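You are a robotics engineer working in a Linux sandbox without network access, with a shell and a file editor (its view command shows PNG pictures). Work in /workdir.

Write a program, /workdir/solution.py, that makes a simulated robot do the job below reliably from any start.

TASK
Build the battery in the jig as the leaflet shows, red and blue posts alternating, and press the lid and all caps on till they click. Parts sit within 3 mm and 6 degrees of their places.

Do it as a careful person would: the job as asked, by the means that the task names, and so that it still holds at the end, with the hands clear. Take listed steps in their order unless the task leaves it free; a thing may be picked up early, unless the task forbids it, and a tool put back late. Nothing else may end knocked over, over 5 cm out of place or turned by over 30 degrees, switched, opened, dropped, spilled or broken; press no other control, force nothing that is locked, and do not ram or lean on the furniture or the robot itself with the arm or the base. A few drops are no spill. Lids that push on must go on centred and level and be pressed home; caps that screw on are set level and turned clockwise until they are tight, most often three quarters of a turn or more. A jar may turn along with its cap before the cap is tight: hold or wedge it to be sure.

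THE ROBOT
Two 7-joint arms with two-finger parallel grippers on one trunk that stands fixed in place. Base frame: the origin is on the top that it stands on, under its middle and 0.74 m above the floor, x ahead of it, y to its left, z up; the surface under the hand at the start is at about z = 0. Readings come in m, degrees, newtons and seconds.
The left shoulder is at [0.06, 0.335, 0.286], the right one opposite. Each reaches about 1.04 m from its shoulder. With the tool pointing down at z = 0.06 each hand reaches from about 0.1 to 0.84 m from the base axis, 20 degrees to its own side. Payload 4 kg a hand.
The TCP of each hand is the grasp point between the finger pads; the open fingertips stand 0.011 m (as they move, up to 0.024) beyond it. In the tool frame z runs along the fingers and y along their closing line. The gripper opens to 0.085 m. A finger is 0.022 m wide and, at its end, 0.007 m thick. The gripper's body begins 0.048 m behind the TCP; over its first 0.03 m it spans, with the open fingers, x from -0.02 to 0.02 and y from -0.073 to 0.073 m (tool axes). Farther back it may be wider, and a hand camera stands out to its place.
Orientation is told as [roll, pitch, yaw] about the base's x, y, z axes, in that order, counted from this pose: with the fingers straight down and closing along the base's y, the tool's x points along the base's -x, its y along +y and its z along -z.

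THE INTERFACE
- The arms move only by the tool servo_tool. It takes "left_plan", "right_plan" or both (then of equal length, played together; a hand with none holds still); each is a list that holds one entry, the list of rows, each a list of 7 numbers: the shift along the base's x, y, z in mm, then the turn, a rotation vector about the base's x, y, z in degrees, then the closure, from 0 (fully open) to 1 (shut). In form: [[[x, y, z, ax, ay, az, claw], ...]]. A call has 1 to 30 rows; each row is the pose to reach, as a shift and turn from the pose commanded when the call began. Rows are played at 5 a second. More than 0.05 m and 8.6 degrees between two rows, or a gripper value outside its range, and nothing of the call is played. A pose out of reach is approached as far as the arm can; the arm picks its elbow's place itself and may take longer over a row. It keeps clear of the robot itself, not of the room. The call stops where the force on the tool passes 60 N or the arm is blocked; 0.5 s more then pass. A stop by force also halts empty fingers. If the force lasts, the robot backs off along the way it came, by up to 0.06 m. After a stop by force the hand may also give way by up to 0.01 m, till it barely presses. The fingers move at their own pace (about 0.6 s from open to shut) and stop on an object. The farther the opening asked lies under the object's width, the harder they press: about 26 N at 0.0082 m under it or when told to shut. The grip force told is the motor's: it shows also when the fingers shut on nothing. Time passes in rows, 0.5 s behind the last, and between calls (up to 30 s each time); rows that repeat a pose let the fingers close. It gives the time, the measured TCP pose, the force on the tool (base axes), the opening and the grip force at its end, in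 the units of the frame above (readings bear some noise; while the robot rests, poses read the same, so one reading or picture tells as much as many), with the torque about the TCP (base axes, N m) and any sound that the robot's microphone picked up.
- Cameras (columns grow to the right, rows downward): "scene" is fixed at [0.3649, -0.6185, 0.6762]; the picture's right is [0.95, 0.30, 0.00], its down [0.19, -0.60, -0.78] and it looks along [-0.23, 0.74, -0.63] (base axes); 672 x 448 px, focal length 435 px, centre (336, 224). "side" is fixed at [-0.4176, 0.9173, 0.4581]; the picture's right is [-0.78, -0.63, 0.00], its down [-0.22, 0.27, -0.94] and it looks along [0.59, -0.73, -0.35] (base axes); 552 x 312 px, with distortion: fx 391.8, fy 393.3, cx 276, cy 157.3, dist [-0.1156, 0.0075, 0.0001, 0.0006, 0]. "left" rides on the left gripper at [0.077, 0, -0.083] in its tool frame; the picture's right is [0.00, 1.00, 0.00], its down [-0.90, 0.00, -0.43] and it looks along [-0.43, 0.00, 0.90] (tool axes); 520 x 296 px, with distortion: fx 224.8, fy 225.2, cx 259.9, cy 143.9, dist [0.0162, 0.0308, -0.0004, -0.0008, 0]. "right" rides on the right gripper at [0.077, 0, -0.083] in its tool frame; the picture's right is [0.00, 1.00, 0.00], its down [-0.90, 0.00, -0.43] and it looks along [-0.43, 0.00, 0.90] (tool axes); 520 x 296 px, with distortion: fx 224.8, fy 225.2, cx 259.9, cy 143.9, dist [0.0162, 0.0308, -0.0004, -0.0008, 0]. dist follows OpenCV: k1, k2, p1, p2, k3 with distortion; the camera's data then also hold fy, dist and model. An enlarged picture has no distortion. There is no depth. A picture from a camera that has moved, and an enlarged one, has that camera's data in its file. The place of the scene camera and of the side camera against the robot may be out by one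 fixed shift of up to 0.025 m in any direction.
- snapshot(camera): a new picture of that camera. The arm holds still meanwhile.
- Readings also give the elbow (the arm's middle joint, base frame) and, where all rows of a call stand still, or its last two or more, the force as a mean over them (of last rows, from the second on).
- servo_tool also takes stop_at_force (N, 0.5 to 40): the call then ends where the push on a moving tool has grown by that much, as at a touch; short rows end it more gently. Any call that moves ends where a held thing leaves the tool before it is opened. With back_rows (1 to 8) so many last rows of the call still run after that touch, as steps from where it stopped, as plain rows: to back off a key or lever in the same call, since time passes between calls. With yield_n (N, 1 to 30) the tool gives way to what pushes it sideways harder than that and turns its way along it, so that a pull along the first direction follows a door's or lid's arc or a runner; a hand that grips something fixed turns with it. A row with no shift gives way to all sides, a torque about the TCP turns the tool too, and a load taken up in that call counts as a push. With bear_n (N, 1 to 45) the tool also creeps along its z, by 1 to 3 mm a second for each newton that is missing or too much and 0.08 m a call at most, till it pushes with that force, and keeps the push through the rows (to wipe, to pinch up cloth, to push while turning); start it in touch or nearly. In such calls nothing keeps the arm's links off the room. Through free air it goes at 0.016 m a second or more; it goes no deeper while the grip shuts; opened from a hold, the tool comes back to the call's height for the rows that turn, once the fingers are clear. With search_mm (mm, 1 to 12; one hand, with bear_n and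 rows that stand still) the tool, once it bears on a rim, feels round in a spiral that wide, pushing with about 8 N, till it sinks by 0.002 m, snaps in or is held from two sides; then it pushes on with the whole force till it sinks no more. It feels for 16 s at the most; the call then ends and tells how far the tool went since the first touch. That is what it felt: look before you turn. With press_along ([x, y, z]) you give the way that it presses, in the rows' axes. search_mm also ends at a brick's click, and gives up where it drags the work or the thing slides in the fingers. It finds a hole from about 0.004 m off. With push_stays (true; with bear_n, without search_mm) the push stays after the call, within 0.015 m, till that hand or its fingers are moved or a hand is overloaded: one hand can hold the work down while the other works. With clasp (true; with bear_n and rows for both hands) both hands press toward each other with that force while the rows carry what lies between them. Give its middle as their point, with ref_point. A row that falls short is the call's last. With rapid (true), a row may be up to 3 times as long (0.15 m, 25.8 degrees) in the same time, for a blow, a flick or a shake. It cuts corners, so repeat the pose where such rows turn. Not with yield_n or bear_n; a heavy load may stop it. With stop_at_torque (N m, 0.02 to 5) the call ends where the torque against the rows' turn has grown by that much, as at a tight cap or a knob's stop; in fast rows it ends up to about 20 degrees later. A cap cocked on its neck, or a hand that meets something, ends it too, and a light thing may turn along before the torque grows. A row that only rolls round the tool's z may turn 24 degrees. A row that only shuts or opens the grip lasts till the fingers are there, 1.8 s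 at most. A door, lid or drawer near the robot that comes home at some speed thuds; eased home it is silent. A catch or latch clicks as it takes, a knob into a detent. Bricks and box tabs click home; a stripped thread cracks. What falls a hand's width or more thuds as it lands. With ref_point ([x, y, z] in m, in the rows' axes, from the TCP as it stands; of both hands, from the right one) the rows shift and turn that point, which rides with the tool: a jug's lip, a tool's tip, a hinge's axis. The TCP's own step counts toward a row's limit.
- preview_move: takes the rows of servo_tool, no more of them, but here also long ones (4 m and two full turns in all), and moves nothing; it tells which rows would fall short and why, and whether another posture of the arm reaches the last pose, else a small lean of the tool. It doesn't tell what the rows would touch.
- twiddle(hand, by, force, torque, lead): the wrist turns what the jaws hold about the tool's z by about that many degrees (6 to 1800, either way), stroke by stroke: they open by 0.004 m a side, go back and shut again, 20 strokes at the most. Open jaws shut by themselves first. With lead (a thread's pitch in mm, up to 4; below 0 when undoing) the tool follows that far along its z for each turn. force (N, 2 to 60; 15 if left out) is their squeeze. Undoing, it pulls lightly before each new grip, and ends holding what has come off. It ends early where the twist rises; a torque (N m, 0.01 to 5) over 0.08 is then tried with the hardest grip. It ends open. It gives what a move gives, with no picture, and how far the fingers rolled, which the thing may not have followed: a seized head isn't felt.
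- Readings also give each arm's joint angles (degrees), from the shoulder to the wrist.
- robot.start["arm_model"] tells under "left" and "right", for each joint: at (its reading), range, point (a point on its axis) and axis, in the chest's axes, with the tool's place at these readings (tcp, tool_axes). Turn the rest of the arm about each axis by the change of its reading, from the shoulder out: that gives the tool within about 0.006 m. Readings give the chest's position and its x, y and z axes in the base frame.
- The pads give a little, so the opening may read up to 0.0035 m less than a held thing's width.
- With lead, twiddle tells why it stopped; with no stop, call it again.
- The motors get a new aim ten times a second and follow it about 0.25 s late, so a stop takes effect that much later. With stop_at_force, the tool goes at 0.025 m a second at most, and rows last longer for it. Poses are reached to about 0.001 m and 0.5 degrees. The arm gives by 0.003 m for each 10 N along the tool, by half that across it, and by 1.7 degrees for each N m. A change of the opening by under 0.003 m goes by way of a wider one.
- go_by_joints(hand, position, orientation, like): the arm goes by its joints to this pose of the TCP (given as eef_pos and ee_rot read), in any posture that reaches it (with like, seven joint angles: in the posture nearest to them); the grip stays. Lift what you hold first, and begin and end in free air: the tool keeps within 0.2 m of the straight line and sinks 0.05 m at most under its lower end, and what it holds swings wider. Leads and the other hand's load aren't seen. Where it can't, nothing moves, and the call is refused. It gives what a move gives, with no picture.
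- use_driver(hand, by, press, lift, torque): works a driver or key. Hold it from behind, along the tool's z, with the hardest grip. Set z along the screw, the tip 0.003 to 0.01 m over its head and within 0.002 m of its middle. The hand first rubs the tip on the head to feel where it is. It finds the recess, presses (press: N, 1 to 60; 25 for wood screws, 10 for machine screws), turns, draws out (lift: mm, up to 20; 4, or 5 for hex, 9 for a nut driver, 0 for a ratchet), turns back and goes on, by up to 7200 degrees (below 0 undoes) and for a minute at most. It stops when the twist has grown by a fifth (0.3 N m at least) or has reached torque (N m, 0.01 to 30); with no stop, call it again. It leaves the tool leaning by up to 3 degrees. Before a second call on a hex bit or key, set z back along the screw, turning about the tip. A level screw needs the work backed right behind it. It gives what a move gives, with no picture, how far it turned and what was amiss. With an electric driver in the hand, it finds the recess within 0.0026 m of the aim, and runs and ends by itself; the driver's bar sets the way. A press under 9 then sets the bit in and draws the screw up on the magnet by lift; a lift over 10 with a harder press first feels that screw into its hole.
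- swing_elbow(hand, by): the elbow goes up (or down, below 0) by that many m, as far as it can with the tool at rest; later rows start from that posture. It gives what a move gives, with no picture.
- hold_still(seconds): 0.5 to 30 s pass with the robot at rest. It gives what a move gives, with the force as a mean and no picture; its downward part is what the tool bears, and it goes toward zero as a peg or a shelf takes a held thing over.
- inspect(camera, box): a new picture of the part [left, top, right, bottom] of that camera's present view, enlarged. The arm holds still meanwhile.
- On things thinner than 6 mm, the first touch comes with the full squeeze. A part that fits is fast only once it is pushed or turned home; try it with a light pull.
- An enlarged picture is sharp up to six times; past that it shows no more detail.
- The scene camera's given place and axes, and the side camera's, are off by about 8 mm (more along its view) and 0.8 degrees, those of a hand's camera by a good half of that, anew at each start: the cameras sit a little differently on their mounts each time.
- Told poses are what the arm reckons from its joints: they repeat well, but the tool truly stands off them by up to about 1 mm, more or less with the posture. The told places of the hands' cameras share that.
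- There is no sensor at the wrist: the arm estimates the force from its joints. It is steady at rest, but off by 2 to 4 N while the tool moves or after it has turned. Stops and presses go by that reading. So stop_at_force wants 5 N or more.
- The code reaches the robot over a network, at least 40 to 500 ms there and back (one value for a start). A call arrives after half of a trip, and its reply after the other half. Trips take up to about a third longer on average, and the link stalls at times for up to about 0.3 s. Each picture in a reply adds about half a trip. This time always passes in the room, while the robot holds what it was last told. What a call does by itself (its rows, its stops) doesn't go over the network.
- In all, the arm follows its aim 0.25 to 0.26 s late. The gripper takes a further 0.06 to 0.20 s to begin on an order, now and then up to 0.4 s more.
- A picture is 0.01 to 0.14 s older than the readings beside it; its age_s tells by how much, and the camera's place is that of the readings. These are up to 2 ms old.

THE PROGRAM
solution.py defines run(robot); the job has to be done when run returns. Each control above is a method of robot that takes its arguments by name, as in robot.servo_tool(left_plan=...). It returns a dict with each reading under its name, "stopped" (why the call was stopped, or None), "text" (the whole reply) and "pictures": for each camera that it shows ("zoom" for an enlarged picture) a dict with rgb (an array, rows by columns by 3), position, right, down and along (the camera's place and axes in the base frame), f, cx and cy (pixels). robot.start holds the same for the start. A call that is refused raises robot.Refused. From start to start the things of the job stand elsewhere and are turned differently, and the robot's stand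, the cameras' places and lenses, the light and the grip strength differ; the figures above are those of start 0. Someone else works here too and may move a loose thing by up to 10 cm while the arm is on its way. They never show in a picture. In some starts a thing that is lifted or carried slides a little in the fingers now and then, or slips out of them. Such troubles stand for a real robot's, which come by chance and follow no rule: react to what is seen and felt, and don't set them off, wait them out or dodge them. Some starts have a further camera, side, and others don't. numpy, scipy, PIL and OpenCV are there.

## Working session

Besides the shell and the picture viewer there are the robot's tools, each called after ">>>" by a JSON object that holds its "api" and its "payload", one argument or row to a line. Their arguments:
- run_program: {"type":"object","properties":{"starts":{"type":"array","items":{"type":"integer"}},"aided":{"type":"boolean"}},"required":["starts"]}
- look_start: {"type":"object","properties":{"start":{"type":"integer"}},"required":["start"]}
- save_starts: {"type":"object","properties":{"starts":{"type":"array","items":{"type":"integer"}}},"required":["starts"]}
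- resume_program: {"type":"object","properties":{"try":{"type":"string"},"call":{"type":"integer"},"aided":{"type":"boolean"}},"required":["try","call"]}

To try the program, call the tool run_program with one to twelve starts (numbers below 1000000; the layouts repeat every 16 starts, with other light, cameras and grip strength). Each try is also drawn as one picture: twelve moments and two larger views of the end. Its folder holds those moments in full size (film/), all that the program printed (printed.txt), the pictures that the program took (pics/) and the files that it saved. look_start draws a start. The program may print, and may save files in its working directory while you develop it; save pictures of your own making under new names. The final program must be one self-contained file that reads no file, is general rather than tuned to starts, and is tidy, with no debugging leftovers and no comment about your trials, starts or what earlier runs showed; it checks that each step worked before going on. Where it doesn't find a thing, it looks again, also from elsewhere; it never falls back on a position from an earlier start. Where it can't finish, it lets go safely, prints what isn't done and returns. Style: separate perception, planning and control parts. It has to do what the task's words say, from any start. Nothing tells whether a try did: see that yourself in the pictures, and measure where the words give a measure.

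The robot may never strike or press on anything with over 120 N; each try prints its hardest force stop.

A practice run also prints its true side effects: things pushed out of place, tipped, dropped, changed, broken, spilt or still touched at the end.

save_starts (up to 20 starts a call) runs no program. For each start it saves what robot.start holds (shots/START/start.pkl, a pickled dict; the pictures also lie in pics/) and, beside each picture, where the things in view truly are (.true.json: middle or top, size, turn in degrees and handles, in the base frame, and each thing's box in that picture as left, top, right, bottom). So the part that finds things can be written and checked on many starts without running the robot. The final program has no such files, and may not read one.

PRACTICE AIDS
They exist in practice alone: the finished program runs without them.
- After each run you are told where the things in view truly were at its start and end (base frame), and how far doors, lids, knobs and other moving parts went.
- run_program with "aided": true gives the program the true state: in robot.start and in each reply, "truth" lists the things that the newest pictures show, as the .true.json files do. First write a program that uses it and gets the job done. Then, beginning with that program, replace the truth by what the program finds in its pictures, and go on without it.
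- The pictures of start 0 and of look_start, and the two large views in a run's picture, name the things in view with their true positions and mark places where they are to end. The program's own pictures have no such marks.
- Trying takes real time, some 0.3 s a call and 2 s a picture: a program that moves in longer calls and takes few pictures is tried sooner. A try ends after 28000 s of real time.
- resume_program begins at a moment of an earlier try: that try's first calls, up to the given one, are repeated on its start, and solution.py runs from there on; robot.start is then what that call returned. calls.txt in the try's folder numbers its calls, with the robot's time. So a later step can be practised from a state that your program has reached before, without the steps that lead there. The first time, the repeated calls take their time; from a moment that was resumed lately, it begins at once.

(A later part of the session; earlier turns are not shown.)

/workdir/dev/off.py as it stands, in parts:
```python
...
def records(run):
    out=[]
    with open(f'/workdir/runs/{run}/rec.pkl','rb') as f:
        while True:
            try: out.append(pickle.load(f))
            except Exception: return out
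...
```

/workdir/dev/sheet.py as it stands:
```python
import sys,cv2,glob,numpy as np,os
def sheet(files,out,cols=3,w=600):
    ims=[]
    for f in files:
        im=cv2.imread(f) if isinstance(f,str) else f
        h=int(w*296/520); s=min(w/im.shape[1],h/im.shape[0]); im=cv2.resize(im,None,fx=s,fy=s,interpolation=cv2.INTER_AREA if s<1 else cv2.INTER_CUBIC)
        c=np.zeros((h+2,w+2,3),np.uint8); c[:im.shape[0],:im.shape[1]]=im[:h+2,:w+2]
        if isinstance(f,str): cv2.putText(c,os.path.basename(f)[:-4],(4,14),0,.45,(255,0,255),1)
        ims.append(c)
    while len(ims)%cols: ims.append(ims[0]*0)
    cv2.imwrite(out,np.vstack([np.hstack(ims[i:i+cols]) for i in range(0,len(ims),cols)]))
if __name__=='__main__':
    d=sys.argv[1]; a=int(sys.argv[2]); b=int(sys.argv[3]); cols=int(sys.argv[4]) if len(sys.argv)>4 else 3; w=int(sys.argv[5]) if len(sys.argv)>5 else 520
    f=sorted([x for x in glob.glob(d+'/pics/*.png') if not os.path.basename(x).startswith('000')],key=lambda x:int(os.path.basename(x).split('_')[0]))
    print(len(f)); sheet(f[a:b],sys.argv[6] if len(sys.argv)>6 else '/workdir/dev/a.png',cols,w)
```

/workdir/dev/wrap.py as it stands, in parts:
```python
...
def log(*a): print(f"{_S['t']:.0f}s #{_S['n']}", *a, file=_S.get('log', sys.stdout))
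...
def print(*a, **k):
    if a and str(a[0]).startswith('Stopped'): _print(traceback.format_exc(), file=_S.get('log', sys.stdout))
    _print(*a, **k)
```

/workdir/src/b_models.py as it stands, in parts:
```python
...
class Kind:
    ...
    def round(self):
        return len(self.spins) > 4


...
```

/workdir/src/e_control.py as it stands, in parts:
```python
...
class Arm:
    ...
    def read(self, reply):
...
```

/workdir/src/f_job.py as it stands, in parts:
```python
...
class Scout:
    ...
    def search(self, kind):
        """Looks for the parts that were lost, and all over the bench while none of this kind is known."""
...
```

>>> {"api": "run_program", "payload": {
  "starts": [123,124,125,126,127,128,129,130,131,132,133,134]
}}

```text
start 123: the program ran to its end; ended at 1618 s after 656 calls; force stops 0; side effects: none; picture: runs/039_start123/film.png
truly, at the start (base frame, m): plate group middle [0.17, 0.61, 0.05], turned -90.0 degrees; plate group middle [0.17, 0.562, 0.05], turned -90.0 degrees; plate group middle [0.17, 0.514, 0.05], turned -90.0 degrees; plate group middle [0.17, 0.466, 0.05], turned -90.0 degrees; plate group middle [0.17, 0.418, 0.05], turned -90.0 degrees; plate group middle [0.17, 0.37, 0.05], turned -90.0 degrees; cell link middle [0.091, 0.119, 0.005], turned -157.0 degrees; cell link middle [0.057, 0.232, 0.005], turned 0.0 degrees; cell link middle [0.333, 0.268, 0.005], turned 128.0 degrees; cell link middle [0.048, 0.173, 0.005], turned -140.0 degrees; cell link middle [0.295, 0.331, 0.005], turned -20.0 degrees; battery lid middle [0.269, -0.124, 0.02], turned -90.0 degrees; vent cap middle [0.355, -0.065, 0.011], turned -101.0 degrees; vent cap middle [-0.003, -0.217, 0.011], turned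 115.0 degrees; vent cap middle [0.305, 0.158, 0.011], turned 94.0 degrees; vent cap middle [0.037, -0.194, 0.011], turned 68.0 degrees
truly, at the end (base frame, m): plate group middle [0.2, 0.262, 0.055], turned -90.0 degrees; plate group middle [0.2, 0.213, 0.055], turned -90.0 degrees; plate group middle [0.2, 0.164, 0.055], turned -90.0 degrees; plate group middle [0.201, 0.189, 0.055], turned 90.0 degrees; plate group middle [0.2, 0.14, 0.055], turned 90.0 degrees; plate group middle [0.201, 0.237, 0.055], turned 89.0 degrees; cell link middle [0.222, 0.152, 0.091], turned 91.0 degrees; cell link middle [0.178, 0.176, 0.091], turned -89.0 degrees; cell link middle [0.223, 0.25, 0.091], turned 91.0 degrees; cell link middle [0.222, 0.201, 0.091], turned -90.0 degrees; cell link middle [0.178, 0.226, 0.091], turned -90.0 degrees; battery lid middle [0.2, 0.201, 0.097], turned -90.0 degrees; vent cap middle [0.206, 0.213, 0.118], turned -46.0 degrees; vent cap middle [0.206, 0.164, 0.118], turned -139.0 degrees; vent cap middle [0.206, 0.237, 0.118], turned 132.0 degrees; vent cap middle [0.206, 0.188, 0.118], turned -10.0 degrees
plate group in cell 1: a plate group is not where it was
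plate group in cell 2: a plate group has slipped out of the fingers
plate group in cell 2: a plate group has slipped out of the fingers
plate group in cell 4: a plate group is not where it was
plate group in cell 6: a plate group is not where it was
cell link 5-6: the right arm was held up: stopped in row 1 (right hand): the held thing left the tool; the commanded pose is now the measured one
cell link 5-6: a cell link is not where it was
vent cap of cell 4: a vent cap has slipped out of the fingers
The battery is built.

start 124: the program ran to its end; ended at 994 s after 478 calls; force stops 0; side effects: none; picture: runs/039_start124/film.png
truly, at the start (base frame, m): plate group middle [0.17, 0.21, 0.05], turned -90.0 degrees; plate group middle [0.17, 0.162, 0.05], turned -90.0 degrees; plate group middle [0.17, 0.114, 0.05], turned -90.0 degrees; plate group middle [0.17, 0.066, 0.05], turned -90.0 degrees; plate group middle [0.17, 0.018, 0.05], turned -90.0 degrees; plate group middle [0.17, -0.03, 0.05], turned -90.0 degrees; cell link middle [0.244, -0.375, 0.019], turned 46.0 degrees; cell link middle [0.199, -0.503, 0.005], turned 46.0 degrees; cell link middle [0.168, -0.32, 0.008], turned -171.0 degrees; cell link middle [0.0, -0.573, 0.005], turned 135.0 degrees; cell link middle [0.358, -0.267, 0.005], turned 175.0 degrees; battery lid middle [0.338, -0.509, 0.02], turned -175.0 degrees; vent cap middle [0.094, -0.22, 0.011], turned 147.0 degrees; vent cap middle [0.039, -0.196, 0.011], turned 107.0 degrees; vent cap middle [0.019, -0.674, 0.011], turned 125.0 degrees; vent cap middle [0.124, -0.73, 0.011], turned -98.0 degrees
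truly, at the end (base frame, m): plate group middle [0.199, -0.262, 0.055], turned 90.0 degrees; plate group middle [0.2, -0.213, 0.055], turned 90.0 degrees; plate group middle [0.2, -0.164, 0.055], turned 90.0 degrees; plate group middle [0.199, -0.237, 0.055], turned -90.0 degrees; plate group middle [0.2, -0.188, 0.055], turned -90.0 degrees; plate group middle [0.2, -0.139, 0.055], turned -90.0 degrees; cell link middle [0.178, -0.225, 0.091], turned 90.0 degrees; cell link middle [0.222, -0.2, 0.091], turned -90.0 degrees; cell link middle [0.222, -0.151, 0.091], turned -90.0 degrees; battery lid middle [0.2, -0.201, 0.097], turned -90.0 degrees; vent cap middle [0.206, -0.262, 0.118], turned 91.0 degrees; vent cap middle [0.206, -0.164, 0.118], turned 133.0 degrees; vent cap middle [0.206, -0.213, 0.118], turned -160.0 degrees; vent cap middle [0.206, -0.188, 0.118], turned 6.0 degrees; vent cap middle [0.206, -0.139, 0.118], turned -156.0 degrees; vent cap middle [0.206, -0.237, 0.118], turned 156.0 degrees
cell link 4-5: the left arm was held up: stopped in row 2 (left hand): the held thing left the tool; the commanded pose is now the measured one
cell link 4-5: a cell link is not where it was
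The battery is built.

start 125: the program ran to its end; ended at 949 s after 461 calls; force stops 0; side effects: none; picture: runs/039_start125/film.png
truly, at the start (base frame, m): plate group middle [0.17, 0.31, 0.05], turned -90.0 degrees; plate group middle [0.17, 0.262, 0.05], turned -90.0 degrees; plate group middle [0.17, 0.214, 0.05], turned -90.0 degrees; plate group middle [0.17, 0.166, 0.05], turned -90.0 degrees; plate group middle [0.17, 0.118, 0.05], turned -90.0 degrees; plate group middle [0.17, 0.07, 0.05], turned -90.0 degrees; cell link middle [0.295, -0.335, 0.005], turned 68.0 degrees; cell link middle [0.078, -0.14, 0.005], turned 63.0 degrees; cell link middle [0.219, 0.019, 0.01], turned -45.0 degrees; cell link middle [0.022, -0.145, 0.005], turned -113.0 degrees; cell link middle [0.302, 0.06, 0.005], turned -51.0 degrees; battery lid middle [0.392, -0.447, 0.02], turned 19.0 degrees; vent cap middle [0.237, -0.362, 0.011], turned -156.0 degrees; vent cap middle [0.135, -0.274, 0.017], turned 97.0 degrees; vent cap middle [0.022, -0.4, 0.011], turned -32.0 degrees; vent cap middle [0.267, -0.469, 0.011], turned 129.0 degrees
truly, at the end (base frame, m): plate group middle [0.2, -0.162, 0.055], turned 90.0 degrees; plate group middle [0.2, -0.112, 0.055], turned 90.0 degrees; plate group middle [0.201, -0.063, 0.055], turned 90.0 degrees; plate group middle [0.199, -0.137, 0.055], turned -91.0 degrees; plate group middle [0.201, -0.087, 0.055], turned -90.0 degrees; plate group middle [0.201, -0.038, 0.055], turned -90.0 degrees; cell link middle [0.223, -0.1, 0.091], turned 89.0 degrees; cell link middle [0.179, -0.074, 0.091], turned 89.0 degrees; cell link middle [0.222, -0.149, 0.091], turned -91.0 degrees; cell link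 middle [0.223, -0.051, 0.091], turned -90.0 degrees; battery lid middle [0.2, -0.1, 0.097], turned -90.0 degrees; vent cap middle [0.206, -0.039, 0.118], turned -143.0 degrees; vent cap middle [0.206, -0.112, 0.118], turned 110.0 degrees; vent cap middle [0.206, -0.137, 0.118], turned 176.0 degrees; vent cap middle [0.206, -0.161, 0.118], turned -8.0 degrees; vent cap middle [0.206, -0.063, 0.118], turned 65.0 degrees
vent cap of cell 4: a vent cap has gone
The battery is built.

start 126: the program ran to its end; ended at 1086 s after 513 calls; force stops 0; side effects: none; picture: runs/039_start126/film.png
truly, at the start (base frame, m): plate group middle [0.17, 0.31, 0.05], turned -90.0 degrees; plate group middle [0.17, 0.262, 0.05], turned -90.0 degrees; plate group middle [0.17, 0.214, 0.05], turned -90.0 degrees; plate group middle [0.17, 0.166, 0.05], turned -90.0 degrees; plate group middle [0.17, 0.118, 0.05], turned -90.0 degrees; plate group middle [0.17, 0.07, 0.05], turned -90.0 degrees; cell link middle [0.307, -0.257, 0.013], turned 157.0 degrees; cell link middle [0.134, -0.066, 0.013], turned -90.0 degrees; cell link middle [0.369, -0.478, 0.005], turned 136.0 degrees; cell link middle [0.033, -0.086, 0.005], turned 55.0 degrees; cell link middle [0.087, -0.585, 0.005], turned -17.0 degrees; battery lid middle [0.269, -0.419, 0.02], turned -90.0 degrees; vent cap middle [0.302, -0.151, 0.011], turned -57.0 degrees; vent cap middle [0.086, -0.063, 0.011], turned 21.0 degrees; vent cap middle [0.018, -0.221, 0.011], turned -60.0 degrees; vent cap middle [0.311, -0.202, 0.011], turned 81.0 degrees
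truly, at the end (base frame, m): plate group middle [0.2, -0.161, 0.055], turned 90.0 degrees; plate group middle [0.201, -0.113, 0.055], turned 90.0 degrees; plate group middle [0.201, -0.063, 0.055], turned 90.0 degrees; plate group middle [0.201, -0.137, 0.055], turned -90.0 degrees; plate group middle [0.201, -0.088, 0.055], turned -90.0 degrees; plate group middle [0.201, -0.039, 0.055], turned -90.0 degrees; cell link middle [0.223, -0.1, 0.091], turned 91.0 degrees; cell link middle [0.178, -0.125, 0.091], turned 90.0 degrees; cell link middle [0.222, -0.052, 0.091], turned 90.0 degrees; cell link middle [0.223, -0.149, 0.091], turned 90.0 degrees; cell link middle [0.178, -0.076, 0.091], turned 91.0 degrees; battery lid middle [0.2, -0.1, 0.097], turned -90.0 degrees; vent cap middle [0.206, -0.063, 0.118], turned -109.0 degrees; vent cap middle [0.206, -0.137, 0.118], turned -10.0 degrees; vent cap middle [0.206, -0.112, 0.118], turned 49.0 degrees; vent cap middle [0.206, -0.161, 0.118], turned -72.0 degrees
cell link 4-5: a cell link is not where it was
The battery is built.

start 127: the program ran to its end; ended at 1197 s after 621 calls; force stops 0; side effects: none; picture: runs/039_start127/film.png
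truly, at the start (base frame, m): plate group middle [0.17, 0.21, 0.05], turned -90.0 degrees; plate group middle [0.17, 0.162, 0.05], turned -90.0 degrees; plate group middle [0.17, 0.114, 0.05], turned -90.0 degrees; plate group middle [0.17, 0.066, 0.05], turned -90.0 degrees; plate group middle [0.17, 0.018, 0.05], turned -90.0 degrees; plate group middle [0.17, -0.03, 0.05], turned -90.0 degrees; cell link middle [0.359, -0.356, 0.005], turned -142.0 degrees; cell link middle [0.317, -0.258, 0.005], turned 42.0 degrees; cell link middle [0.024, -0.185, 0.005], turned -3.0 degrees; cell link middle [0.07, -0.126, 0.005], turned -156.0 degrees; battery lid middle [0.24, -0.516, 0.02], turned 102.0 degrees; vent cap middle [0.031, -0.611, 0.011], turned -172.0 degrees; vent cap middle [0.146, -0.417, 0.014], turned 73.0 degrees; vent cap middle [0.212, -0.721, 0.011], turned 19.0 degrees; vent cap middle [0.354, -0.526, 0.011], turned -106.0 degrees; vent cap middle [0.077, -0.663, 0.011], turned 23.0 degrees
truly, at the end (base frame, m): plate group middle [0.2, -0.261, 0.055], turned 90.0 degrees; plate group middle [0.2, -0.211, 0.055], turned 90.0 degrees; plate group middle [0.2, -0.163, 0.055], turned 90.0 degrees; plate group middle [0.2, -0.236, 0.055], turned -91.0 degrees; plate group middle [0.2, -0.186, 0.055], turned -90.0 degrees; plate group middle [0.201, -0.138, 0.055], turned -90.0 degrees; cell link middle [0.178, -0.224, 0.091], turned -91.0 degrees; cell link middle [0.222, -0.2, 0.091], turned 90.0 degrees; cell link middle [0.222, -0.249, 0.091], turned 89.0 degrees; cell link middle [0.222, -0.151, 0.091], turned -90.0 degrees; battery lid middle [0.2, -0.199, 0.097], turned -90.0 degrees; vent cap middle [0.206, -0.261, 0.118], turned 80.0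 degrees; vent cap middle [0.206, -0.236, 0.118], turned -87.0 degrees; vent cap middle [0.206, -0.163, 0.118], turned 95.0 degrees; vent cap middle [0.206, -0.138, 0.118], turned -71.0 degrees; vent cap middle [0.206, -0.187, 0.118], turned 98.0 degrees
plate group in cell 1: a plate group has slipped out of the fingers
cell link 4-5: a cell link has slipped out of the fingers
vent cap of cell 4: a vent cap has slipped out of the fingers
vent cap of cell 4: a vent cap has slipped out of the fingers
vent cap of cell 6: a vent cap has slipped out of the fingers
The battery is built.

start 128: the program ran to its end; ended at 1422 s after 636 calls; force stops 0; side effects: none; picture: runs/039_start128/film.png
truly, at the start (base frame, m): plate group middle [0.17, 0.61, 0.05], turned -90.0 degrees; plate group middle [0.17, 0.562, 0.05], turned -90.0 degrees; plate group middle [0.17, 0.514, 0.05], turned -90.0 degrees; plate group middle [0.17, 0.466, 0.05], turned -90.0 degrees; plate group middle [0.17, 0.418, 0.05], turned -90.0 degrees; plate group middle [0.17, 0.37, 0.05], turned -90.0 degrees; cell link middle [0.304, 0.122, 0.005], turned 37.0 degrees; cell link middle [0.307, -0.021, 0.005], turned -125.0 degrees; cell link middle [0.047, 0.212, 0.005], turned -150.0 degrees; cell link middle [0.05, 0.097, 0.005], turned -166.0 degrees; cell link middle [0.166, 0.032, 0.017], turned 108.0 degrees; battery lid middle [0.314, -0.179, 0.02], turned -76.0 degrees; vent cap middle [0.008, 0.154, 0.011], turned 88.0 degrees; vent cap middle [0.161, -0.302, 0.011], turned 94.0 degrees; vent cap middle [-0.008, -0.127, 0.011], turned 141.0 degrees; vent cap middle [0.366, 0.043, 0.011], turned 80.0 degrees
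truly, at the end (base frame, m): plate group middle [0.2, 0.262, 0.055], turned -90.0 degrees; plate group middle [0.201, 0.139, 0.055], turned 90.0 degrees; plate group middle [0.2, 0.212, 0.055], turned -90.0 degrees; plate group middle [0.2, 0.164, 0.055], turned -90.0 degrees; plate group middle [0.2, 0.238, 0.055], turned 90.0 degrees; plate group middle [0.2, 0.188, 0.055], turned 90.0 degrees; cell link middle [0.222, 0.2, 0.091], turned -90.0 degrees; cell link middle [0.178, 0.177, 0.091], turned 90.0 degrees; cell link middle [0.178, 0.226, 0.091], turned -90.0 degrees; battery lid middle [0.2, 0.2, 0.097], turned -90.0 degrees; vent cap middle [0.206, 0.261, 0.118], turned 64.0 degrees; vent cap middle [0.206, 0.163, 0.118], turned -41.0 degrees; vent cap middle [0.206, 0.188, 0.118], turned 179.0 degrees; vent cap middle [0.206, 0.237, 0.118], turned 107.0 degrees; vent cap middle [0.206, 0.139, 0.118], turned -176.0 degrees; vent cap middle [0.206, 0.212, 0.118], turned -137.0 degrees
plate group in cell 3: a plate group has slipped out of the fingers
plate group in cell 5: the left arm was held up: stopped in row 2 (left hand): the held thing left the tool; the commanded pose is now the measured one
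plate group in cell 5: a plate group is not where it was
plate group in cell 2: a plate group has slipped out of the fingers
cell link 4-5: a cell link has slipped out of the fingers
vent cap of cell 4: a vent cap has slipped out of the fingers
The battery is built.

start 129: the program ran to its end; ended at 1307 s after 528 calls; force stops 0; side effects: none; picture: runs/039_start129/film.png
truly, at the start (base frame, m): plate group middle [0.17, 0.41, 0.05], turned -90.0 degrees; plate group middle [0.17, 0.362, 0.05], turned -90.0 degrees; plate group middle [0.17, 0.314, 0.05], turned -90.0 degrees; plate group middle [0.17, 0.266, 0.05], turned -90.0 degrees; plate group middle [0.17, 0.218, 0.05], turned -90.0 degrees; plate group middle [0.17, 0.17, 0.05], turned -90.0 degrees; cell link middle [0.286, -0.135, 0.012], turned -90.0 degrees; cell link middle [0.169, -0.219, 0.005], turned -176.0 degrees; cell link middle [0.479, -0.245, 0.005], turned 63.0 degrees; cell link middle [0.197, -0.311, 0.005], turned 133.0 degrees; cell link middle [0.058, -0.093, 0.005], turned 15.0 degrees; battery lid middle [0.27, -0.335, 0.02], turned -90.0 degrees; vent cap middle [0.163, -0.132, 0.014], turned -86.0 degrees; vent cap middle [0.112, -0.235, 0.011], turned -117.0 degrees; vent cap middle [0.031, -0.463, 0.011], turned 153.0 degrees; vent cap middle [0.197, -0.255, 0.011], turned 175.0 degrees
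truly, at the end (base frame, m): plate group middle [0.2, 0.036, 0.055], turned 90.0 degrees; plate group middle [0.2, -0.012, 0.055], turned 90.0 degrees; plate group middle [0.199, -0.062, 0.055], turned 90.0 degrees; plate group middle [0.2, -0.037, 0.055], turned -90.0 degrees; plate group middle [0.2, 0.011, 0.055], turned -90.0 degrees; plate group middle [0.2, 0.061, 0.055], turned -90.0 degrees; cell link middle [0.222, 0.0, 0.091], turned 89.0 degrees; cell link middle [0.177, -0.024, 0.091], turned 90.0 degrees; cell link middle [0.222, 0.049, 0.091], turned 90.0 degrees; cell link middle [0.221, -0.05, 0.091], turned 89.0 degrees; cell link middle [0.178, 0.025, 0.091], turned 90.0 degrees; battery lid middle [0.2, 0.0, 0.097], turned -90.0 degrees; vent cap middle [0.206, -0.061, 0.118], turned -70.0 degrees; vent cap middle [0.206, -0.012, 0.118], turned 129.0 degrees; vent cap middle [0.206, -0.037, 0.118], turned 37.0 degrees; vent cap middle [0.206, 0.061, 0.118], turned -172.0 degrees
cell link 4-5: the fingers met something on their way to the part
The battery is built.

start 130: the program ran to its end; ended at 1429 s after 577 calls; force stops 0; side effects: none; picture: runs/039_start130/film.png
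truly, at the start (base frame, m): plate group middle [0.17, 0.56, 0.05], turned -90.0 degrees; plate group middle [0.17, 0.512, 0.05], turned -90.0 degrees; plate group middle [0.17, 0.464, 0.05], turned -90.0 degrees; plate group middle [0.17, 0.416, 0.05], turned -90.0 degrees; plate group middle [0.17, 0.368, 0.05], turned -90.0 degrees; plate group middle [0.17, 0.32, 0.05], turned -90.0 degrees; cell link middle [0.09, 0.103, 0.005], turned 57.0 degrees; cell link middle [0.008, -0.261, 0.005], turned 2.0 degrees; cell link middle [0.223, 0.03, 0.005], turned 164.0 degrees; cell link middle [0.31, -0.283, 0.005], turned -173.0 degrees; cell link middle [0.058, 0.245, 0.005], turned 164.0 degrees; battery lid middle [0.289, -0.154, 0.02], turned -87.0 degrees; vent cap middle [0.201, -0.13, 0.009], turned -89.0 degrees; vent cap middle [0.128, 0.003, 0.017], turned -15.0 degrees; vent cap middle [0.098, 0.046, 0.011], turned -139.0 degrees; vent cap middle [0.313, 0.114, 0.011], turned 100.0 degrees
truly, at the end (base frame, m): plate group middle [0.2, 0.211, 0.055], turned -90.0 degrees; plate group middle [0.2, 0.162, 0.055], turned -90.0 degrees; plate group middle [0.2, 0.113, 0.055], turned -90.0 degrees; plate group middle [0.2, 0.188, 0.055], turned 90.0 degrees; plate group middle [0.2, 0.138, 0.055], turned 89.0 degrees; plate group middle [0.2, 0.088, 0.055], turned 90.0 degrees; cell link middle [0.222, 0.15, 0.091], turned 90.0 degrees; cell link middle [0.177, 0.126, 0.091], turned 90.0 degrees; cell link middle [0.222, 0.2, 0.091], turned -91.0 degrees; cell link middle [0.223, 0.101, 0.091], turned -90.0 degrees; battery lid middle [0.2, 0.15, 0.097], turned -90.0 degrees; vent cap middle [0.206, 0.114, 0.118], turned -85.0 degrees; vent cap middle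 [0.206, 0.212, 0.118], turned -24.0 degrees; vent cap middle [0.206, 0.187, 0.118], turned -105.0 degrees; vent cap middle [0.206, 0.089, 0.118], turned 28.0 degrees; vent cap middle [0.206, 0.138, 0.118], turned 94.0 degrees
The battery is built.

start 131: the program ran to its end; ended at 1102 s after 505 calls; force stops 0; side effects: none; picture: runs/039_start131/film.png
truly, at the start (base frame, m): plate group middle [0.17, 0.31, 0.05], turned -90.0 degrees; plate group middle [0.17, 0.262, 0.05], turned -90.0 degrees; plate group middle [0.17, 0.214, 0.05], turned -90.0 degrees; plate group middle [0.17, 0.166, 0.05], turned -90.0 degrees; plate group middle [0.17, 0.118, 0.05], turned -90.0 degrees; plate group middle [0.17, 0.07, 0.05], turned -90.0 degrees; cell link middle [0.016, -0.223, 0.005], turned 172.0 degrees; cell link middle [0.154, 0.031, 0.005], turned 1.0 degrees; cell link middle [0.255, -0.581, 0.005], turned -89.0 degrees; cell link middle [0.289, 0.054, 0.005], turned 147.0 degrees; cell link middle [0.101, -0.086, 0.005], turned 72.0 degrees; battery lid middle [0.371, -0.459, 0.02], turned -177.0 degrees; vent cap middle [0.179, -0.304, 0.017], turned -3.0 degrees; vent cap middle [0.086, -0.193, 0.011], turned -81.0 degrees; vent cap middle [0.019, -0.566, 0.011], turned -28.0 degrees; vent cap middle [0.09, -0.152, 0.011], turned -127.0 degrees
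truly, at the end (base frame, m): plate group middle [0.201, -0.161, 0.055], turned 90.0 degrees; plate group middle [0.201, -0.112, 0.055], turned 90.0 degrees; plate group middle [0.201, -0.062, 0.055], turned 90.0 degrees; plate group middle [0.2, -0.137, 0.055], turned -90.0 degrees; plate group middle [0.2, -0.087, 0.055], turned -90.0 degrees; plate group middle [0.2, -0.038, 0.055], turned -90.0 degrees; cell link middle [0.223, -0.149, 0.091], turned -90.0 degrees; cell link middle [0.179, -0.076, 0.091], turned -90.0 degrees; cell link middle [0.222, -0.1, 0.091], turned 90.0 degrees; battery lid middle [0.201, -0.1, 0.097], turned -90.0 degrees; vent cap middle [0.207, -0.088, 0.118], turned 5.0 degrees; vent cap middle [0.207, -0.063, 0.118], turned -3.0 degrees; vent cap middle [0.207, -0.112, 0.118], turned 120.0 degrees; vent cap middle [0.207, -0.161, 0.118], turned -94.0 degrees; vent cap middle [0.207, -0.137, 0.118], turned 178.0 degrees; vent cap middle [0.207, -0.039, 0.118], turned -155.0 degrees
The battery is built.

start 132: the program ran to its end; ended at 1418 s after 623 calls; force stops 0; side effects: none; picture: runs/039_start132/film.png
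truly, at the start (base frame, m): plate group middle [0.17, 0.61, 0.05], turned -90.0 degrees; plate group middle [0.17, 0.562, 0.05], turned -90.0 degrees; plate group middle [0.17, 0.514, 0.05], turned -90.0 degrees; plate group middle [0.17, 0.466, 0.05], turned -90.0 degrees; plate group middle [0.17, 0.418, 0.05], turned -90.0 degrees; plate group middle [0.17, 0.37, 0.05], turned -90.0 degrees; cell link middle [0.306, 0.303, 0.005], turned 109.0 degrees; cell link middle [0.008, 0.177, 0.005], turned 62.0 degrees; cell link middle [0.343, 0.15, 0.005], turned 76.0 degrees; cell link middle [0.289, -0.125, 0.005], turned -169.0 degrees; cell link middle [0.354, -0.006, 0.005], turned -161.0 degrees; battery lid middle [0.395, -0.127, 0.02], turned 93.0 degrees; vent cap middle [0.144, 0.099, 0.019], turned -171.0 degrees; vent cap middle [0.223, 0.027, 0.017], turned 159.0 degrees; vent cap middle [0.286, -0.173, 0.011], turned 119.0 degrees; vent cap middle [0.06, 0.213, 0.011], turned 159.0 degrees
truly, at the end (base frame, m): plate group middle [0.2, 0.262, 0.055], turned -90.0 degrees; plate group middle [0.2, 0.14, 0.055], turned 90.0 degrees; plate group middle [0.199, 0.213, 0.055], turned -90.0 degrees; plate group middle [0.199, 0.163, 0.055], turned -90.0 degrees; plate group middle [0.2, 0.237, 0.055], turned 90.0 degrees; plate group middle [0.2, 0.188, 0.055], turned 90.0 degrees; cell link middle [0.178, 0.176, 0.091], turned 90.0 degrees; cell link middle [0.221, 0.152, 0.091], turned 90.0 degrees; cell link middle [0.222, 0.2, 0.091], turned 90.0 degrees; battery lid middle [0.2, 0.201, 0.097], turned -90.0 degrees; vent cap middle [0.206, 0.213, 0.118], turned -176.0 degrees; vent cap middle [0.206, 0.237, 0.118], turned 161.0 degrees; vent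 cap middle [0.206, 0.188, 0.118], turned 171.0 degrees; vent cap middle [0.206, 0.164, 0.118], turned 138.0 degrees; vent cap middle [0.206, 0.262, 0.118], turned 174.0 degrees; vent cap middle [0.206, 0.139, 0.118], turned -171.0 degrees
plate group in cell 3: a plate group has slipped out of the fingers
plate group in cell 5: a plate group has slipped out of the fingers
cell link 4-5: a cell link is not where it was
lid: a lid has slipped out of the fingers
red terminal cap: a red terminal cap was held badly and has been set down
The battery is built.

start 133: the program ran to its end; ended at 1501 s after 629 calls; force stops 0; side effects: none; picture: runs/039_start133/film.png
truly, at the start (base frame, m): plate group middle [0.17, 0.31, 0.05], turned -90.0 degrees; plate group middle [0.17, 0.262, 0.05], turned -90.0 degrees; plate group middle [0.17, 0.214, 0.05], turned -90.0 degrees; plate group middle [0.17, 0.166, 0.05], turned -90.0 degrees; plate group middle [0.17, 0.118, 0.05], turned -90.0 degrees; plate group middle [0.17, 0.07, 0.05], turned -90.0 degrees; cell link middle [0.272, -0.439, 0.005], turned 88.0 degrees; cell link middle [0.064, -0.154, 0.005], turned -82.0 degrees; cell link middle [0.037, -0.587, 0.005], turned -106.0 degrees; cell link middle [0.216, -0.47, 0.005], turned -54.0 degrees; cell link middle [0.225, -0.353, 0.005], turned 59.0 degrees; battery lid middle [0.408, -0.42, 0.02], turned 88.0 degrees; vent cap middle [0.072, -0.019, 0.011], turned 26.0 degrees; vent cap middle [0.329, -0.192, 0.011], turned -107.0 degrees; vent cap middle [0.335, -0.148, 0.011], turned -19.0 degrees; vent cap middle [0.389, -0.277, 0.011], turned 56.0 degrees
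truly, at the end (base frame, m): plate group middle [0.2, -0.16, 0.055], turned 90.0 degrees; plate group middle [0.2, -0.112, 0.055], turned 90.0 degrees; plate group middle [0.2, -0.063, 0.055], turned 90.0 degrees; plate group middle [0.2, -0.137, 0.055], turned -90.0 degrees; plate group middle [0.201, -0.088, 0.055], turned -90.0 degrees; plate group middle [0.2, -0.038, 0.055], turned -90.0 degrees; cell link middle [0.221, -0.149, 0.091], turned 89.0 degrees; cell link middle [0.223, -0.1, 0.091], turned 90.0 degrees; cell link middle [0.178, -0.075, 0.091], turned 90.0 degrees; cell link middle [0.222, -0.05, 0.091], turned 90.0 degrees; battery lid middle [0.2, -0.1, 0.097], turned -90.0 degrees; vent cap middle [0.206, -0.161, 0.118], turned 87.0 degrees; vent cap middle [0.206, -0.063, 0.118], turned -26.0 degrees; vent cap middle [0.206, -0.039, 0.118], turned 18.0 degrees; vent cap middle [0.206, -0.137, 0.118], turned -3.0 degrees; vent cap middle [0.206, -0.112, 0.118], turned -28.0 degrees
cell link 3-4: a cell link has slipped out of the fingers
vent cap of cell 2: a vent cap has slipped out of the fingers
vent cap of cell 6: a vent cap has been slid out of a corner
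vent cap of cell 6: a vent cap has been slid out of a corner
vent cap of cell 6: a vent cap has been slid out of a corner
vent cap of cell 6: a vent cap has been slid out of a corner
The battery is built.

start 134: the program ran to its end; ended at 1361 s after 564 calls; force stops 0; side effects: nb group1 on the floor; picture: runs/039_start134/film.png
truly, at the start (base frame, m): plate group middle [0.17, 0.21, 0.05], turned -90.0 degrees; plate group middle [0.17, 0.162, 0.05], turned -90.0 degrees; plate group middle [0.17, 0.114, 0.05], turned -90.0 degrees; plate group middle [0.17, 0.066, 0.05], turned -90.0 degrees; plate group middle [0.17, 0.018, 0.05], turned -90.0 degrees; plate group middle [0.17, -0.03, 0.05], turned -90.0 degrees; cell link middle [0.32, -0.31, 0.005], turned 168.0 degrees; cell link middle [0.164, -0.426, 0.005], turned 155.0 degrees; cell link middle [0.074, -0.141, 0.005], turned -59.0 degrees; cell link middle [0.317, -0.199, 0.005], turned -122.0 degrees; cell link middle [0.042, -0.246, 0.005], turned -94.0 degrees; battery lid middle [0.334, -0.56, 0.02], turned -68.0 degrees; vent cap middle [0.026, -0.171, 0.011], turned 165.0 degrees; vent cap middle [0.203, -0.631, 0.011], turned 95.0 degrees; vent cap middle [0.139, -0.684, 0.011], turned -153.0 degrees; vent cap middle [0.028, -0.627, 0.011], turned 14.0 degrees
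truly, at the end (base frame, m): plate group middle [0.2, -0.212, 0.055], turned 90.0 degrees; plate group middle [-0.722, 0.26, -0.73], turned 51.0 degrees; plate group middle [0.2, -0.163, 0.055], turned 90.0 degrees; plate group middle [0.2, -0.236, 0.055], turned -90.0 degrees; plate group middle [0.201, -0.187, 0.055], turned -90.0 degrees; plate group middle [0.2, -0.138, 0.055], turned -90.0 degrees; cell link middle [0.32, -0.31, 0.005], turned 168.0 degrees; cell link middle [0.164, -0.426, 0.005], turned 155.0 degrees; cell link middle [0.074, -0.141, 0.005], turned -59.0 degrees; cell link middle [0.317, -0.199, 0.005], turned -122.0 degrees; cell link middle [0.042, -0.246, 0.005], turned -94.0 degrees; battery lid middle [0.334, -0.56, 0.02], turned -68.0 degrees; vent cap middle [0.026, -0.171, 0.011], turned 165.0 degrees; vent cap middle [0.203, -0.631, 0.011], turned 95.0 degrees; vent cap middle [0.139, -0.684, 0.011], turned -153.0 degrees; vent cap middle [0.028, -0.627, 0.011], turned 14.0 degrees
plate group in cell 4: a plate group has slipped out of the fingers
Stopped: no plate group is to be seen.
Not done: plate group in cell 6, cell link 1-2, cell link 3-4, cell link 5-6, cell link 2-3, cell link 4-5, lid, vent cap of cell 1, vent cap of cell 2, vent cap of cell 3, vent cap of cell 4, vent cap of cell 5, vent cap of cell 6, red terminal cap, blue terminal cap.
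```

```bash
cd /workdir && grep -n -B9 -A8 "TROUBLE a plate" runs/039_start134/log.txt | cut -c1-250; python3 - <<'E'
import sys,re; sys.path.insert(0,'dev')
from off import *
for run,pat in (('039_start134','TROUBLE a plate group has slipped'),('039_start123','TROUBLE the right'),('039_start124','TROUBLE the left'),('039_start128','TROUBLE the left')):
    n=int(re.search(r'#(\d+) __init__ '+pat,open(f'runs/{run}/log.txt').read())[1]); R=records(run); print(run)
    side=[k for k in R[n-1][1] if 'plan' in k][0][:-5]
    for k in range(n-3,n+3):
        name,kw,r=R[k]
        if 'time' in r: print('  ',k,name,r['time'],r[side+'_eef_pos'],r[side+'_grip_width'],r[side+'_ft_force'],r.get('heard'),str(r['stopped'])[:60])
E
```

```text
163-300s #169 advance plate group in cell 4
164-300s #169 take left plate group [170.4 163.0 6.0 yaw 0.1 tilt 0.0] w 53 lean 15 in tool [-20.6   0.   93.6]
165-309s #172   swing_elbow left [96.5, 13.7, 35.3, 130.3, -0.9, 51.6, -150.3]
166-309s #172 go left [170.6 146.5 149.8 yaw 90.0 tilt 165.1] q [  96   14   35  130   -1   52 -150] 
167-309s #173   refit  plate group sup 0.79 [170.9 161.1 5.9 yaw 0.0 tilt 0.2] moved [ 0.5 -1.9 -0.1] [-0.1 -0.2  0.1] 
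168-314s #175 set_fingers 0.0 -> 52.1 F [0.0, 2.4, 2.3] 
169-318s #176 advance plate group in cell 4
170-318s #176 put left seat [200.2 -212.6 12.9 yaw 180.0 tilt 0.0] lean 15
171-322s #177   reply [0.1938, -0.0014, 0.2113] F [2.4, 0.0, 1.2] w 0.0 heard: thud | stopped in row 13 (left hand): the held thing left the tool; the commanded pose is now the measured one
172:323s #178 __init__ TROUBLE a plate group has slipped out of the fingers 
173-323s #178 advance plate group in cell 4
174-324s #179 go left [203.2 -65.0 249.9 yaw 20.0 tilt 179.9] q [ 87  19  24  96  -8  67 -82] 
175-328s #181 go left [1.8 -85.9 250.1 yaw -68.0 tilt 179.8] q [ 98  18   0  95   0  66 -30] 
176-336s #185   swing_elbow left [69.0, 20.0, 37.1, 96.6, -12.9, 67.4, -136.6]
177-336s #185 go left [372.3 49.3 250.0 yaw 108.0 tilt 179.7] q [  69   20   37   97  -13   67 -137] 
178-336s #186 find_marked plate group [] 
179-336s #186 find_marked plate group [] 
180-341s #188   swing_elbow left [48.9, 26.3, 29.5, 105.3, -16.0, 52.5, -134.1]
039_start134
   175 servo_tool 313.8 [0.1709, 0.1563, 0.1016] 0.0521 [0.0, 2.4, 2.3] None None
   176 servo_tool 318.4 [0.171, 0.1567, 0.1979] 0.0521 [0.1, -0.5, -5.7] None None
   177 servo_tool 321.7 [0.1938, -0.0014, 0.2113] 0.0 [2.4, 0.0, 1.2] thud stopped in row 13 (left hand): the held thing left the tool;
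   178 hold_still 322.8 [0.1939, -0.0012, 0.2114] 0.0 [1.7, -0.8, 0.4] thud None
   179 servo_tool 324.2 [0.2032, -0.065, 0.2499] 0.0852 [1.4, 1.9, 0.9] None None
039_start123
   401 servo_tool 1052.0 [0.0916, 0.1186, 0.0257] 0.0275 [-0.9, -2.0, 0.4] None None
   402 servo_tool 1053.6 [0.0916, 0.1187, 0.0259] 0.016 [-1.1, -2.1, 0.9] None None
   403 servo_tool 1056.1 [0.0914, 0.1184, 0.0641] 0.0 [0.7, 2.4, -0.9] None None
   404 servo_tool 1057.0 [0.0913, 0.1183, 0.0637] 0.0 [-0.4, 0.6, 1.1] None stopped in row 1 (right hand): the held thing left the tool;
   405 servo_tool 1059.3 [0.0906, 0.1186, 0.1143] 0.028 [0.3, 0.9, -0.3] None None
039_start124
   302 servo_tool 625.7 [0.3007, -0.0152, 0.0294] 0.0275 [0.4, -0.9, 1.7] None None
   303 servo_tool 627.2 [0.3007, -0.0153, 0.0296] 0.016 [0.1, -1.1, 2.1] None None
   304 servo_tool 629.7 [0.3015, -0.0157, 0.0673] 0.0 [-0.8, 0.6, -2.2] None None
   305 servo_tool 630.5 [0.3011, -0.016, 0.0669] 0.0 [-1.5, 0.9, -0.7] None stopped in row 2 (left hand): the held thing left the tool; 
   306 servo_tool 632.7 [0.3018, -0.0156, 0.117] 0.0281 [-0.5, 1.2, -3.0] None None
039_start128
   238 servo_tool 542.1 [0.4603, -0.1804, 0.1777] 0.052 [0.1, 0.5, -2.2] None None
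   239 servo_tool 546.0 [0.4622, -0.1799, 0.1132] 0.0 [0.4, -0.6, 1.0] None stopped in row 10 (left hand): the force on the tool changed
   240 servo_tool 546.9 [0.4629, -0.1811, 0.1281] 0.0 [2.3, -3.0, 3.5] None stopped in row 2 (left hand): the held thing left the tool; 
   241 servo_tool 551.5 [0.4683, 0.2562, 0.3346] 0.0 [1.1, -0.9, -1.9] None None
   242 servo_tool 555.2 [0.2895, 0.7273, 0.3501] 0.0 [0.6, -2.0, -1.4] None None
```

```bash
cd /workdir && python3 - <<'E'
import re,glob,numpy as np
out=[]
for fn in sorted(glob.glob('runs/0[23]*/log.txt')):
    if int(fn[5:8])<24: continue
    L=open(fn).read().split('\n')
    for i,l in enumerate(L):
        m=re.search(r'TROUBLE a (plate group) has slipped',l)
        if not m: continue
        p=[x for x in L[max(0,i-2):i] if ' reply ' in x]
        if not p: continue
        pos=np.array(eval(re.search(r'reply (\[.*?\])',p[-1])[1]))*1e3
        tk=[x for x in L[:i] if ' take ' in x][-1]
        ad=[x for x in L[i:i+60] if ' add '+m[1] in x]
        a=re.search(r'\[(\S+) (\S+) (\S+) yaw \S+ tilt (\S+)\]',ad[0]) if ad else None
        t=re.search(r'\[(\S+) (\S+) .* w (\d+) lean (\d+)',tk)
        row=re.search(r'row (\d+)',p[-1])
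        print(fn[5:-8].replace('_start','/'),'from',round(float(t[1])),round(float(t[2])),'w',t[3],'stop',pos.round().astype(int),'row',row and row[1],'thuds',p[-1].count('thud'),'->',a and [round(float(x)) for x in a.groups()])
E
```

```text
024/29 from 170 70 w 53 stop [171  65 146] row 9 thuds 0 -> [171, 70, 6, 0]
024/33 from 170 171 w 53 stop [170 171 140] row 8 thuds 0 -> [171, 172, 6, 0]
024/33 from 300 185 w 53 stop [280  15 316] row 11 thuds 1 -> [337, 75, 16, 90]
024/33 from 337 75 w 53 stop [286 131 139] row 3 thuds 0 -> [314, 168, 10, 90]
024/34 from 170 465 w 53 stop [171 467 157] row 11 thuds 0 -> [186, 465, 6, 0]
024/37 from 171 119 w 53 stop [200 -94 204] row 9 thuds 1 -> [134, 3, 16, 78]
024/37 from 170 262 w 53 stop [171 263 135] row 7 thuds 0 -> [172, 262, 6, 0]
025/36 from 260 -65 w 53 stop [262 -67 136] row 8 thuds 0 -> [262, -67, 0, 0]
025/36 from 169 370 w 53 stop [246 343 234] row 14 thuds 1 -> [180, 303, 38, 90]
025/36 from 180 303 w 53 stop [320 462  93] row 15 thuds 0 -> [320, 484, 10, 90]
025/37 from 171 166 w 53 stop [172 170 135] row 7 thuds 0 -> [173, 166, 5, 0]
025/37 from 170 309 w 20 stop [295  82 165] row 14 thuds 1 -> [250, 214, 10, 90]
025/39 from 170 115 w 53 stop [170 109 142] row 8 thuds 0 -> [172, 113, 5, 0]
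027/40 from 170 370 w 53 stop [237 157 237] row 15 thuds 0 -> [169, -120, 25, 96]
027/43 from 169 610 w 53 stop [439 -56 196] row 15 thuds 1 -> None
027/43 from 170 418 w 53 stop [237 425 200] row 10 thuds 0 -> None
027/46 from 279 93 w 53 stop [278  90 152] row 11 thuds 0 -> [286, 81, 12, 88]
027/46 from 286 81 w 78 stop [300 274 116] row 21 thuds 1 -> [308, 221, 10, 90]
027/48 from 170 612 w 53 stop [420 -62 196] row 15 thuds 1 -> [428, -6, 0, 0]
027/49 from 170 361 w 53 stop [262 167 259] row 9 thuds 1 -> [380, -474, 0, 0]
027/52 from 239 -65 w 53 stop [240 -64 139] row 9 thuds 0 -> [240, -64, 0, 0]
027/53 from 169 310 w 20 stop [255 207 163] row 14 thuds 0 -> [307, 328, 39, 90]
027/53 from 300 93 w 53 stop [299  92 130] row 7 thuds 0 -> [298, 89, 0, 0]
027/69 from 170 262 w 53 stop [170 256 143] row 9 thuds 0 -> [193, 260, 5, 0]
028/32 from 171 370 w 53 stop [248 189 235] row 12 thuds 1 -> [397, 147, 10, 90]
028/43 from 440 -56 w 53 stop [344 105 219] row 8 thuds 1 -> [422, -19, 0, 0]
028/49 from 300 184 w 53 stop [303 182 142] row 9 thuds 0 -> [303, 193, 10, 90]
028/54 from 171 18 w 53 stop [172  18 146] row 9 thuds 0 -> [171, 18, 6, 0]
028/54 from 171 67 w 53 stop [171  66 193] row 17 thuds 0 -> [171, 67, 6, 0]
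028/54 from 300 -5 w 53 stop [308  19 310] row 9 thuds 1 -> [339, -48, 10, 90]
028/59 from 170 418 w 53 stop [171 420 135] row 7 thuds 0 -> [170, 417, 5, 0]
028/59 from 170 370 w 53 stop [246 359 235] row 11 thuds 1 -> [318, 374, 16, 90]
028/60 from 169 211 w 53 stop [170 208 186] row 15 thuds 0 -> [237, 210, 21, 90]
028/60 from 237 210 w 53 stop [213 303  43] row 3 thuds 0 -> [245, 208, 20, 90]
028/60 from 220 -732 w 53 stop [ 238 -111  231] row 11 thuds 0 -> [234, -12, 14, 92]
029/64 from 421 -42 w 53 stop [420 -41 125] row 6 thuds 0 -> [420, -41, 0, 0]
029/64 from 171 419 w 53 stop [237 436 238] row 8 thuds 1 -> [-38, 494, 10, 90]
029/65 from 170 408 w 53 stop [294 160 243] row 12 thuds 1 -> [369, 65, 20, 95]
029/65 from 369 68 w 53 stop [326  48 202] row 10 thuds 1 -> [444, 6, 15, 94]
029/67 from 170 70 w 53 stop [170  65 131] row 7 thuds 0 -> [170, 70, 5, 0]
029/68 from 171 612 w 53 stop [437 184 308] row 6 thuds 1 -> None
029/68 from 480 -264 w 53 stop [ 480 -266  140] row 9 thuds 0 -> [468, -264, 0, 0]
029/68 from 481 -265 w 53 stop [ 479 -265  125] row 6 thuds 0 -> [479, -263, 0, 0]
029/68 from 479 -263 w 53 stop [ 478 -263  130] row 7 thuds 0 -> [478, -261, 0, 0]
029/70 from 170 114 w 53 stop [ 194 -116  231] row 10 thuds 1 -> [120, -155, 12, 85]
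029/72 from 170 611 w 53 stop [307 512 253] row 9 thuds 2 -> [62, 591, 10, 90]
029/72 from 170 371 w 53 stop [169 377 139] row 8 thuds 0 -> [171, 371, 4, 0]
029/72 from 62 591 w 53 stop [358 364 268] row 4 thuds 1 -> [379, 467, 10, 90]
029/74 from 170 19 w 53 stop [ 184 -131  239] row 7 thuds 1 -> [139, -32, 24, 90]
029/74 from 315 54 w 53 stop [ 278 -360  278] row 9 thuds 1 -> [285, -339, 26, 92]
029/74 from 285 -353 w 78 stop [300  23 117] row 15 thuds 1 -> [322, -58, 10, 90]
029/74 from 322 -58 w 53 stop [308  37  88] row 12 thuds 0 -> [304, -65, 10, 90]
029/75 from 439 -59 w 53 stop [440 -60 140] row 9 thuds 0 -> [441, -62, 0, 0]
029/75 from 169 370 w 53 stop [252 310 233] row 19 thuds 1 -> [342, 381, 10, 90]
032/78 from 169 262 w 53 stop [171 256 192] row 17 thuds 0 -> [173, 263, 5, 0]
032/80 from 169 564 w 53 stop [168 567 136] row 7 thuds 0 -> [167, 562, 6, 0]
032/80 from 169 419 w 53 stop [175 621 200] row 10 thuds 0 -> [171, 525, 26, 90]
032/82 from 170 368 w 53 stop [169 374 135] row 7 thuds 0 -> [168, 367, 4, 0]
032/83 from 170 70 w 53 stop [170  70 148] row 9 thuds 0 -> [169, 69, 4, 0]
032/83 from 169 69 w 53 stop [168  64 132] row 7 thuds 0 -> [169, 69, 4, 0]
032/84 from 170 610 w 53 stop [171 615 174] row 14 thuds 0 -> [171, 610, 6, 0]
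032/84 from 480 -264 w 53 stop [200 160 243] row 11 thuds 1 -> [367, -12, 10, 90]
032/84 from 480 -264 w 53 stop [200 139 222] row 19 thuds 1 -> [411, 114, 35, 63]
032/86 from 170 116 w 53 stop [170 110 149] row 10 thuds 0 -> [181, 114, 5, 0]
035/89 from 170 119 w 53 stop [170 113 140] row 8 thuds 0 -> [173, 118, 8, 14]
035/89 from 170 167 w 53 stop [170 164 163] row 12 thuds 0 -> [171, 166, 5, 0]
035/89 from 170 214 w 53 stop [319 187 198] row 7 thuds 0 -> [401, 256, 21, 99]
035/89 from 320 129 w 53 stop [320 132 143] row 9 thuds 0 -> [320, 131, 0, 0]
035/91 from 169 611 w 53 stop [368 375 219] row 13 thuds 1 -> [322, 498, 0, 0]
036/101 from 170 214 w 53 stop [169 211 139] row 8 thuds 0 -> [170, 214, 6, 0]
036/101 from 171 309 w 20 stop [296  73 166] row None thuds 1 -> [264, 88, 10, 90]
036/101 from 264 88 w 78 stop [177  35 196] row 19 thuds 1 -> [264, 1, 38, 90]
036/103 from 169 210 w 53 stop [181  41 194] row 11 thuds 0 -> [250, 16, 11, 90]
036/103 from 250 16 w 78 stop [302 121 149] row 23 thuds 2 -> None
036/109 from 169 214 w 53 stop [169 212 134] row 7 thuds 0 -> [169, 214, 5, 0]
036/110 from 170 119 w 53 stop [170 113 136] row 7 thuds 0 -> [164, 119, 5, 0]
036/110 from 164 119 w 53 stop [165 113 148] row 10 thuds 0 -> [164, 118, 5, 0]
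036/111 from 171 211 w 53 stop [172 209 136] row 7 thuds 0 -> [173, 212, 4, 0]
038/117 from 170 119 w 53 stop [170 112 176] row 14 thuds 0 -> [169, 119, 5, 0]
038/120 from 170 466 w 53 stop [297 413 213] row 19 thuds 1 -> [377, 434, 11, 88]
038/122 from 170 212 w 53 stop [170 209 171] row 13 thuds 0 -> [169, 213, 5, 0]
039/123 from 171 466 w 53 stop [290 455 209] row 17 thuds 1 -> [426, 512, 25, 102]
039/123 from 171 418 w 53 stop [442 -57 125] row 8 thuds 0 -> [434, -77, 10, 90]
039/127 from 169 -29 w 53 stop [170 -30 143] row 9 thuds 0 -> [170, -30, 5, 0]
039/128 from 421 -81 w 53 stop [423 -81 174] row 15 thuds 0 -> [395, -68, 39, 90]
039/128 from 169 466 w 53 stop [ 462 -180  113] row 10 thuds 0 -> [484, -182, 0, 0]
039/128 from 169 418 w 53 stop [168 424 197] row 17 thuds 0 -> [184, 417, 7, 0]
039/132 from 169 563 w 53 stop [348 310 216] row 13 thuds 1 -> [303, 442, 10, 90]
039/132 from 260 -65 w 53 stop [260 -68 126] row 7 thuds 0 -> [262, -67, 0, 0]
039/134 from 170 163 w 53 stop [194  -1 211] row 13 thuds 1 -> None
```

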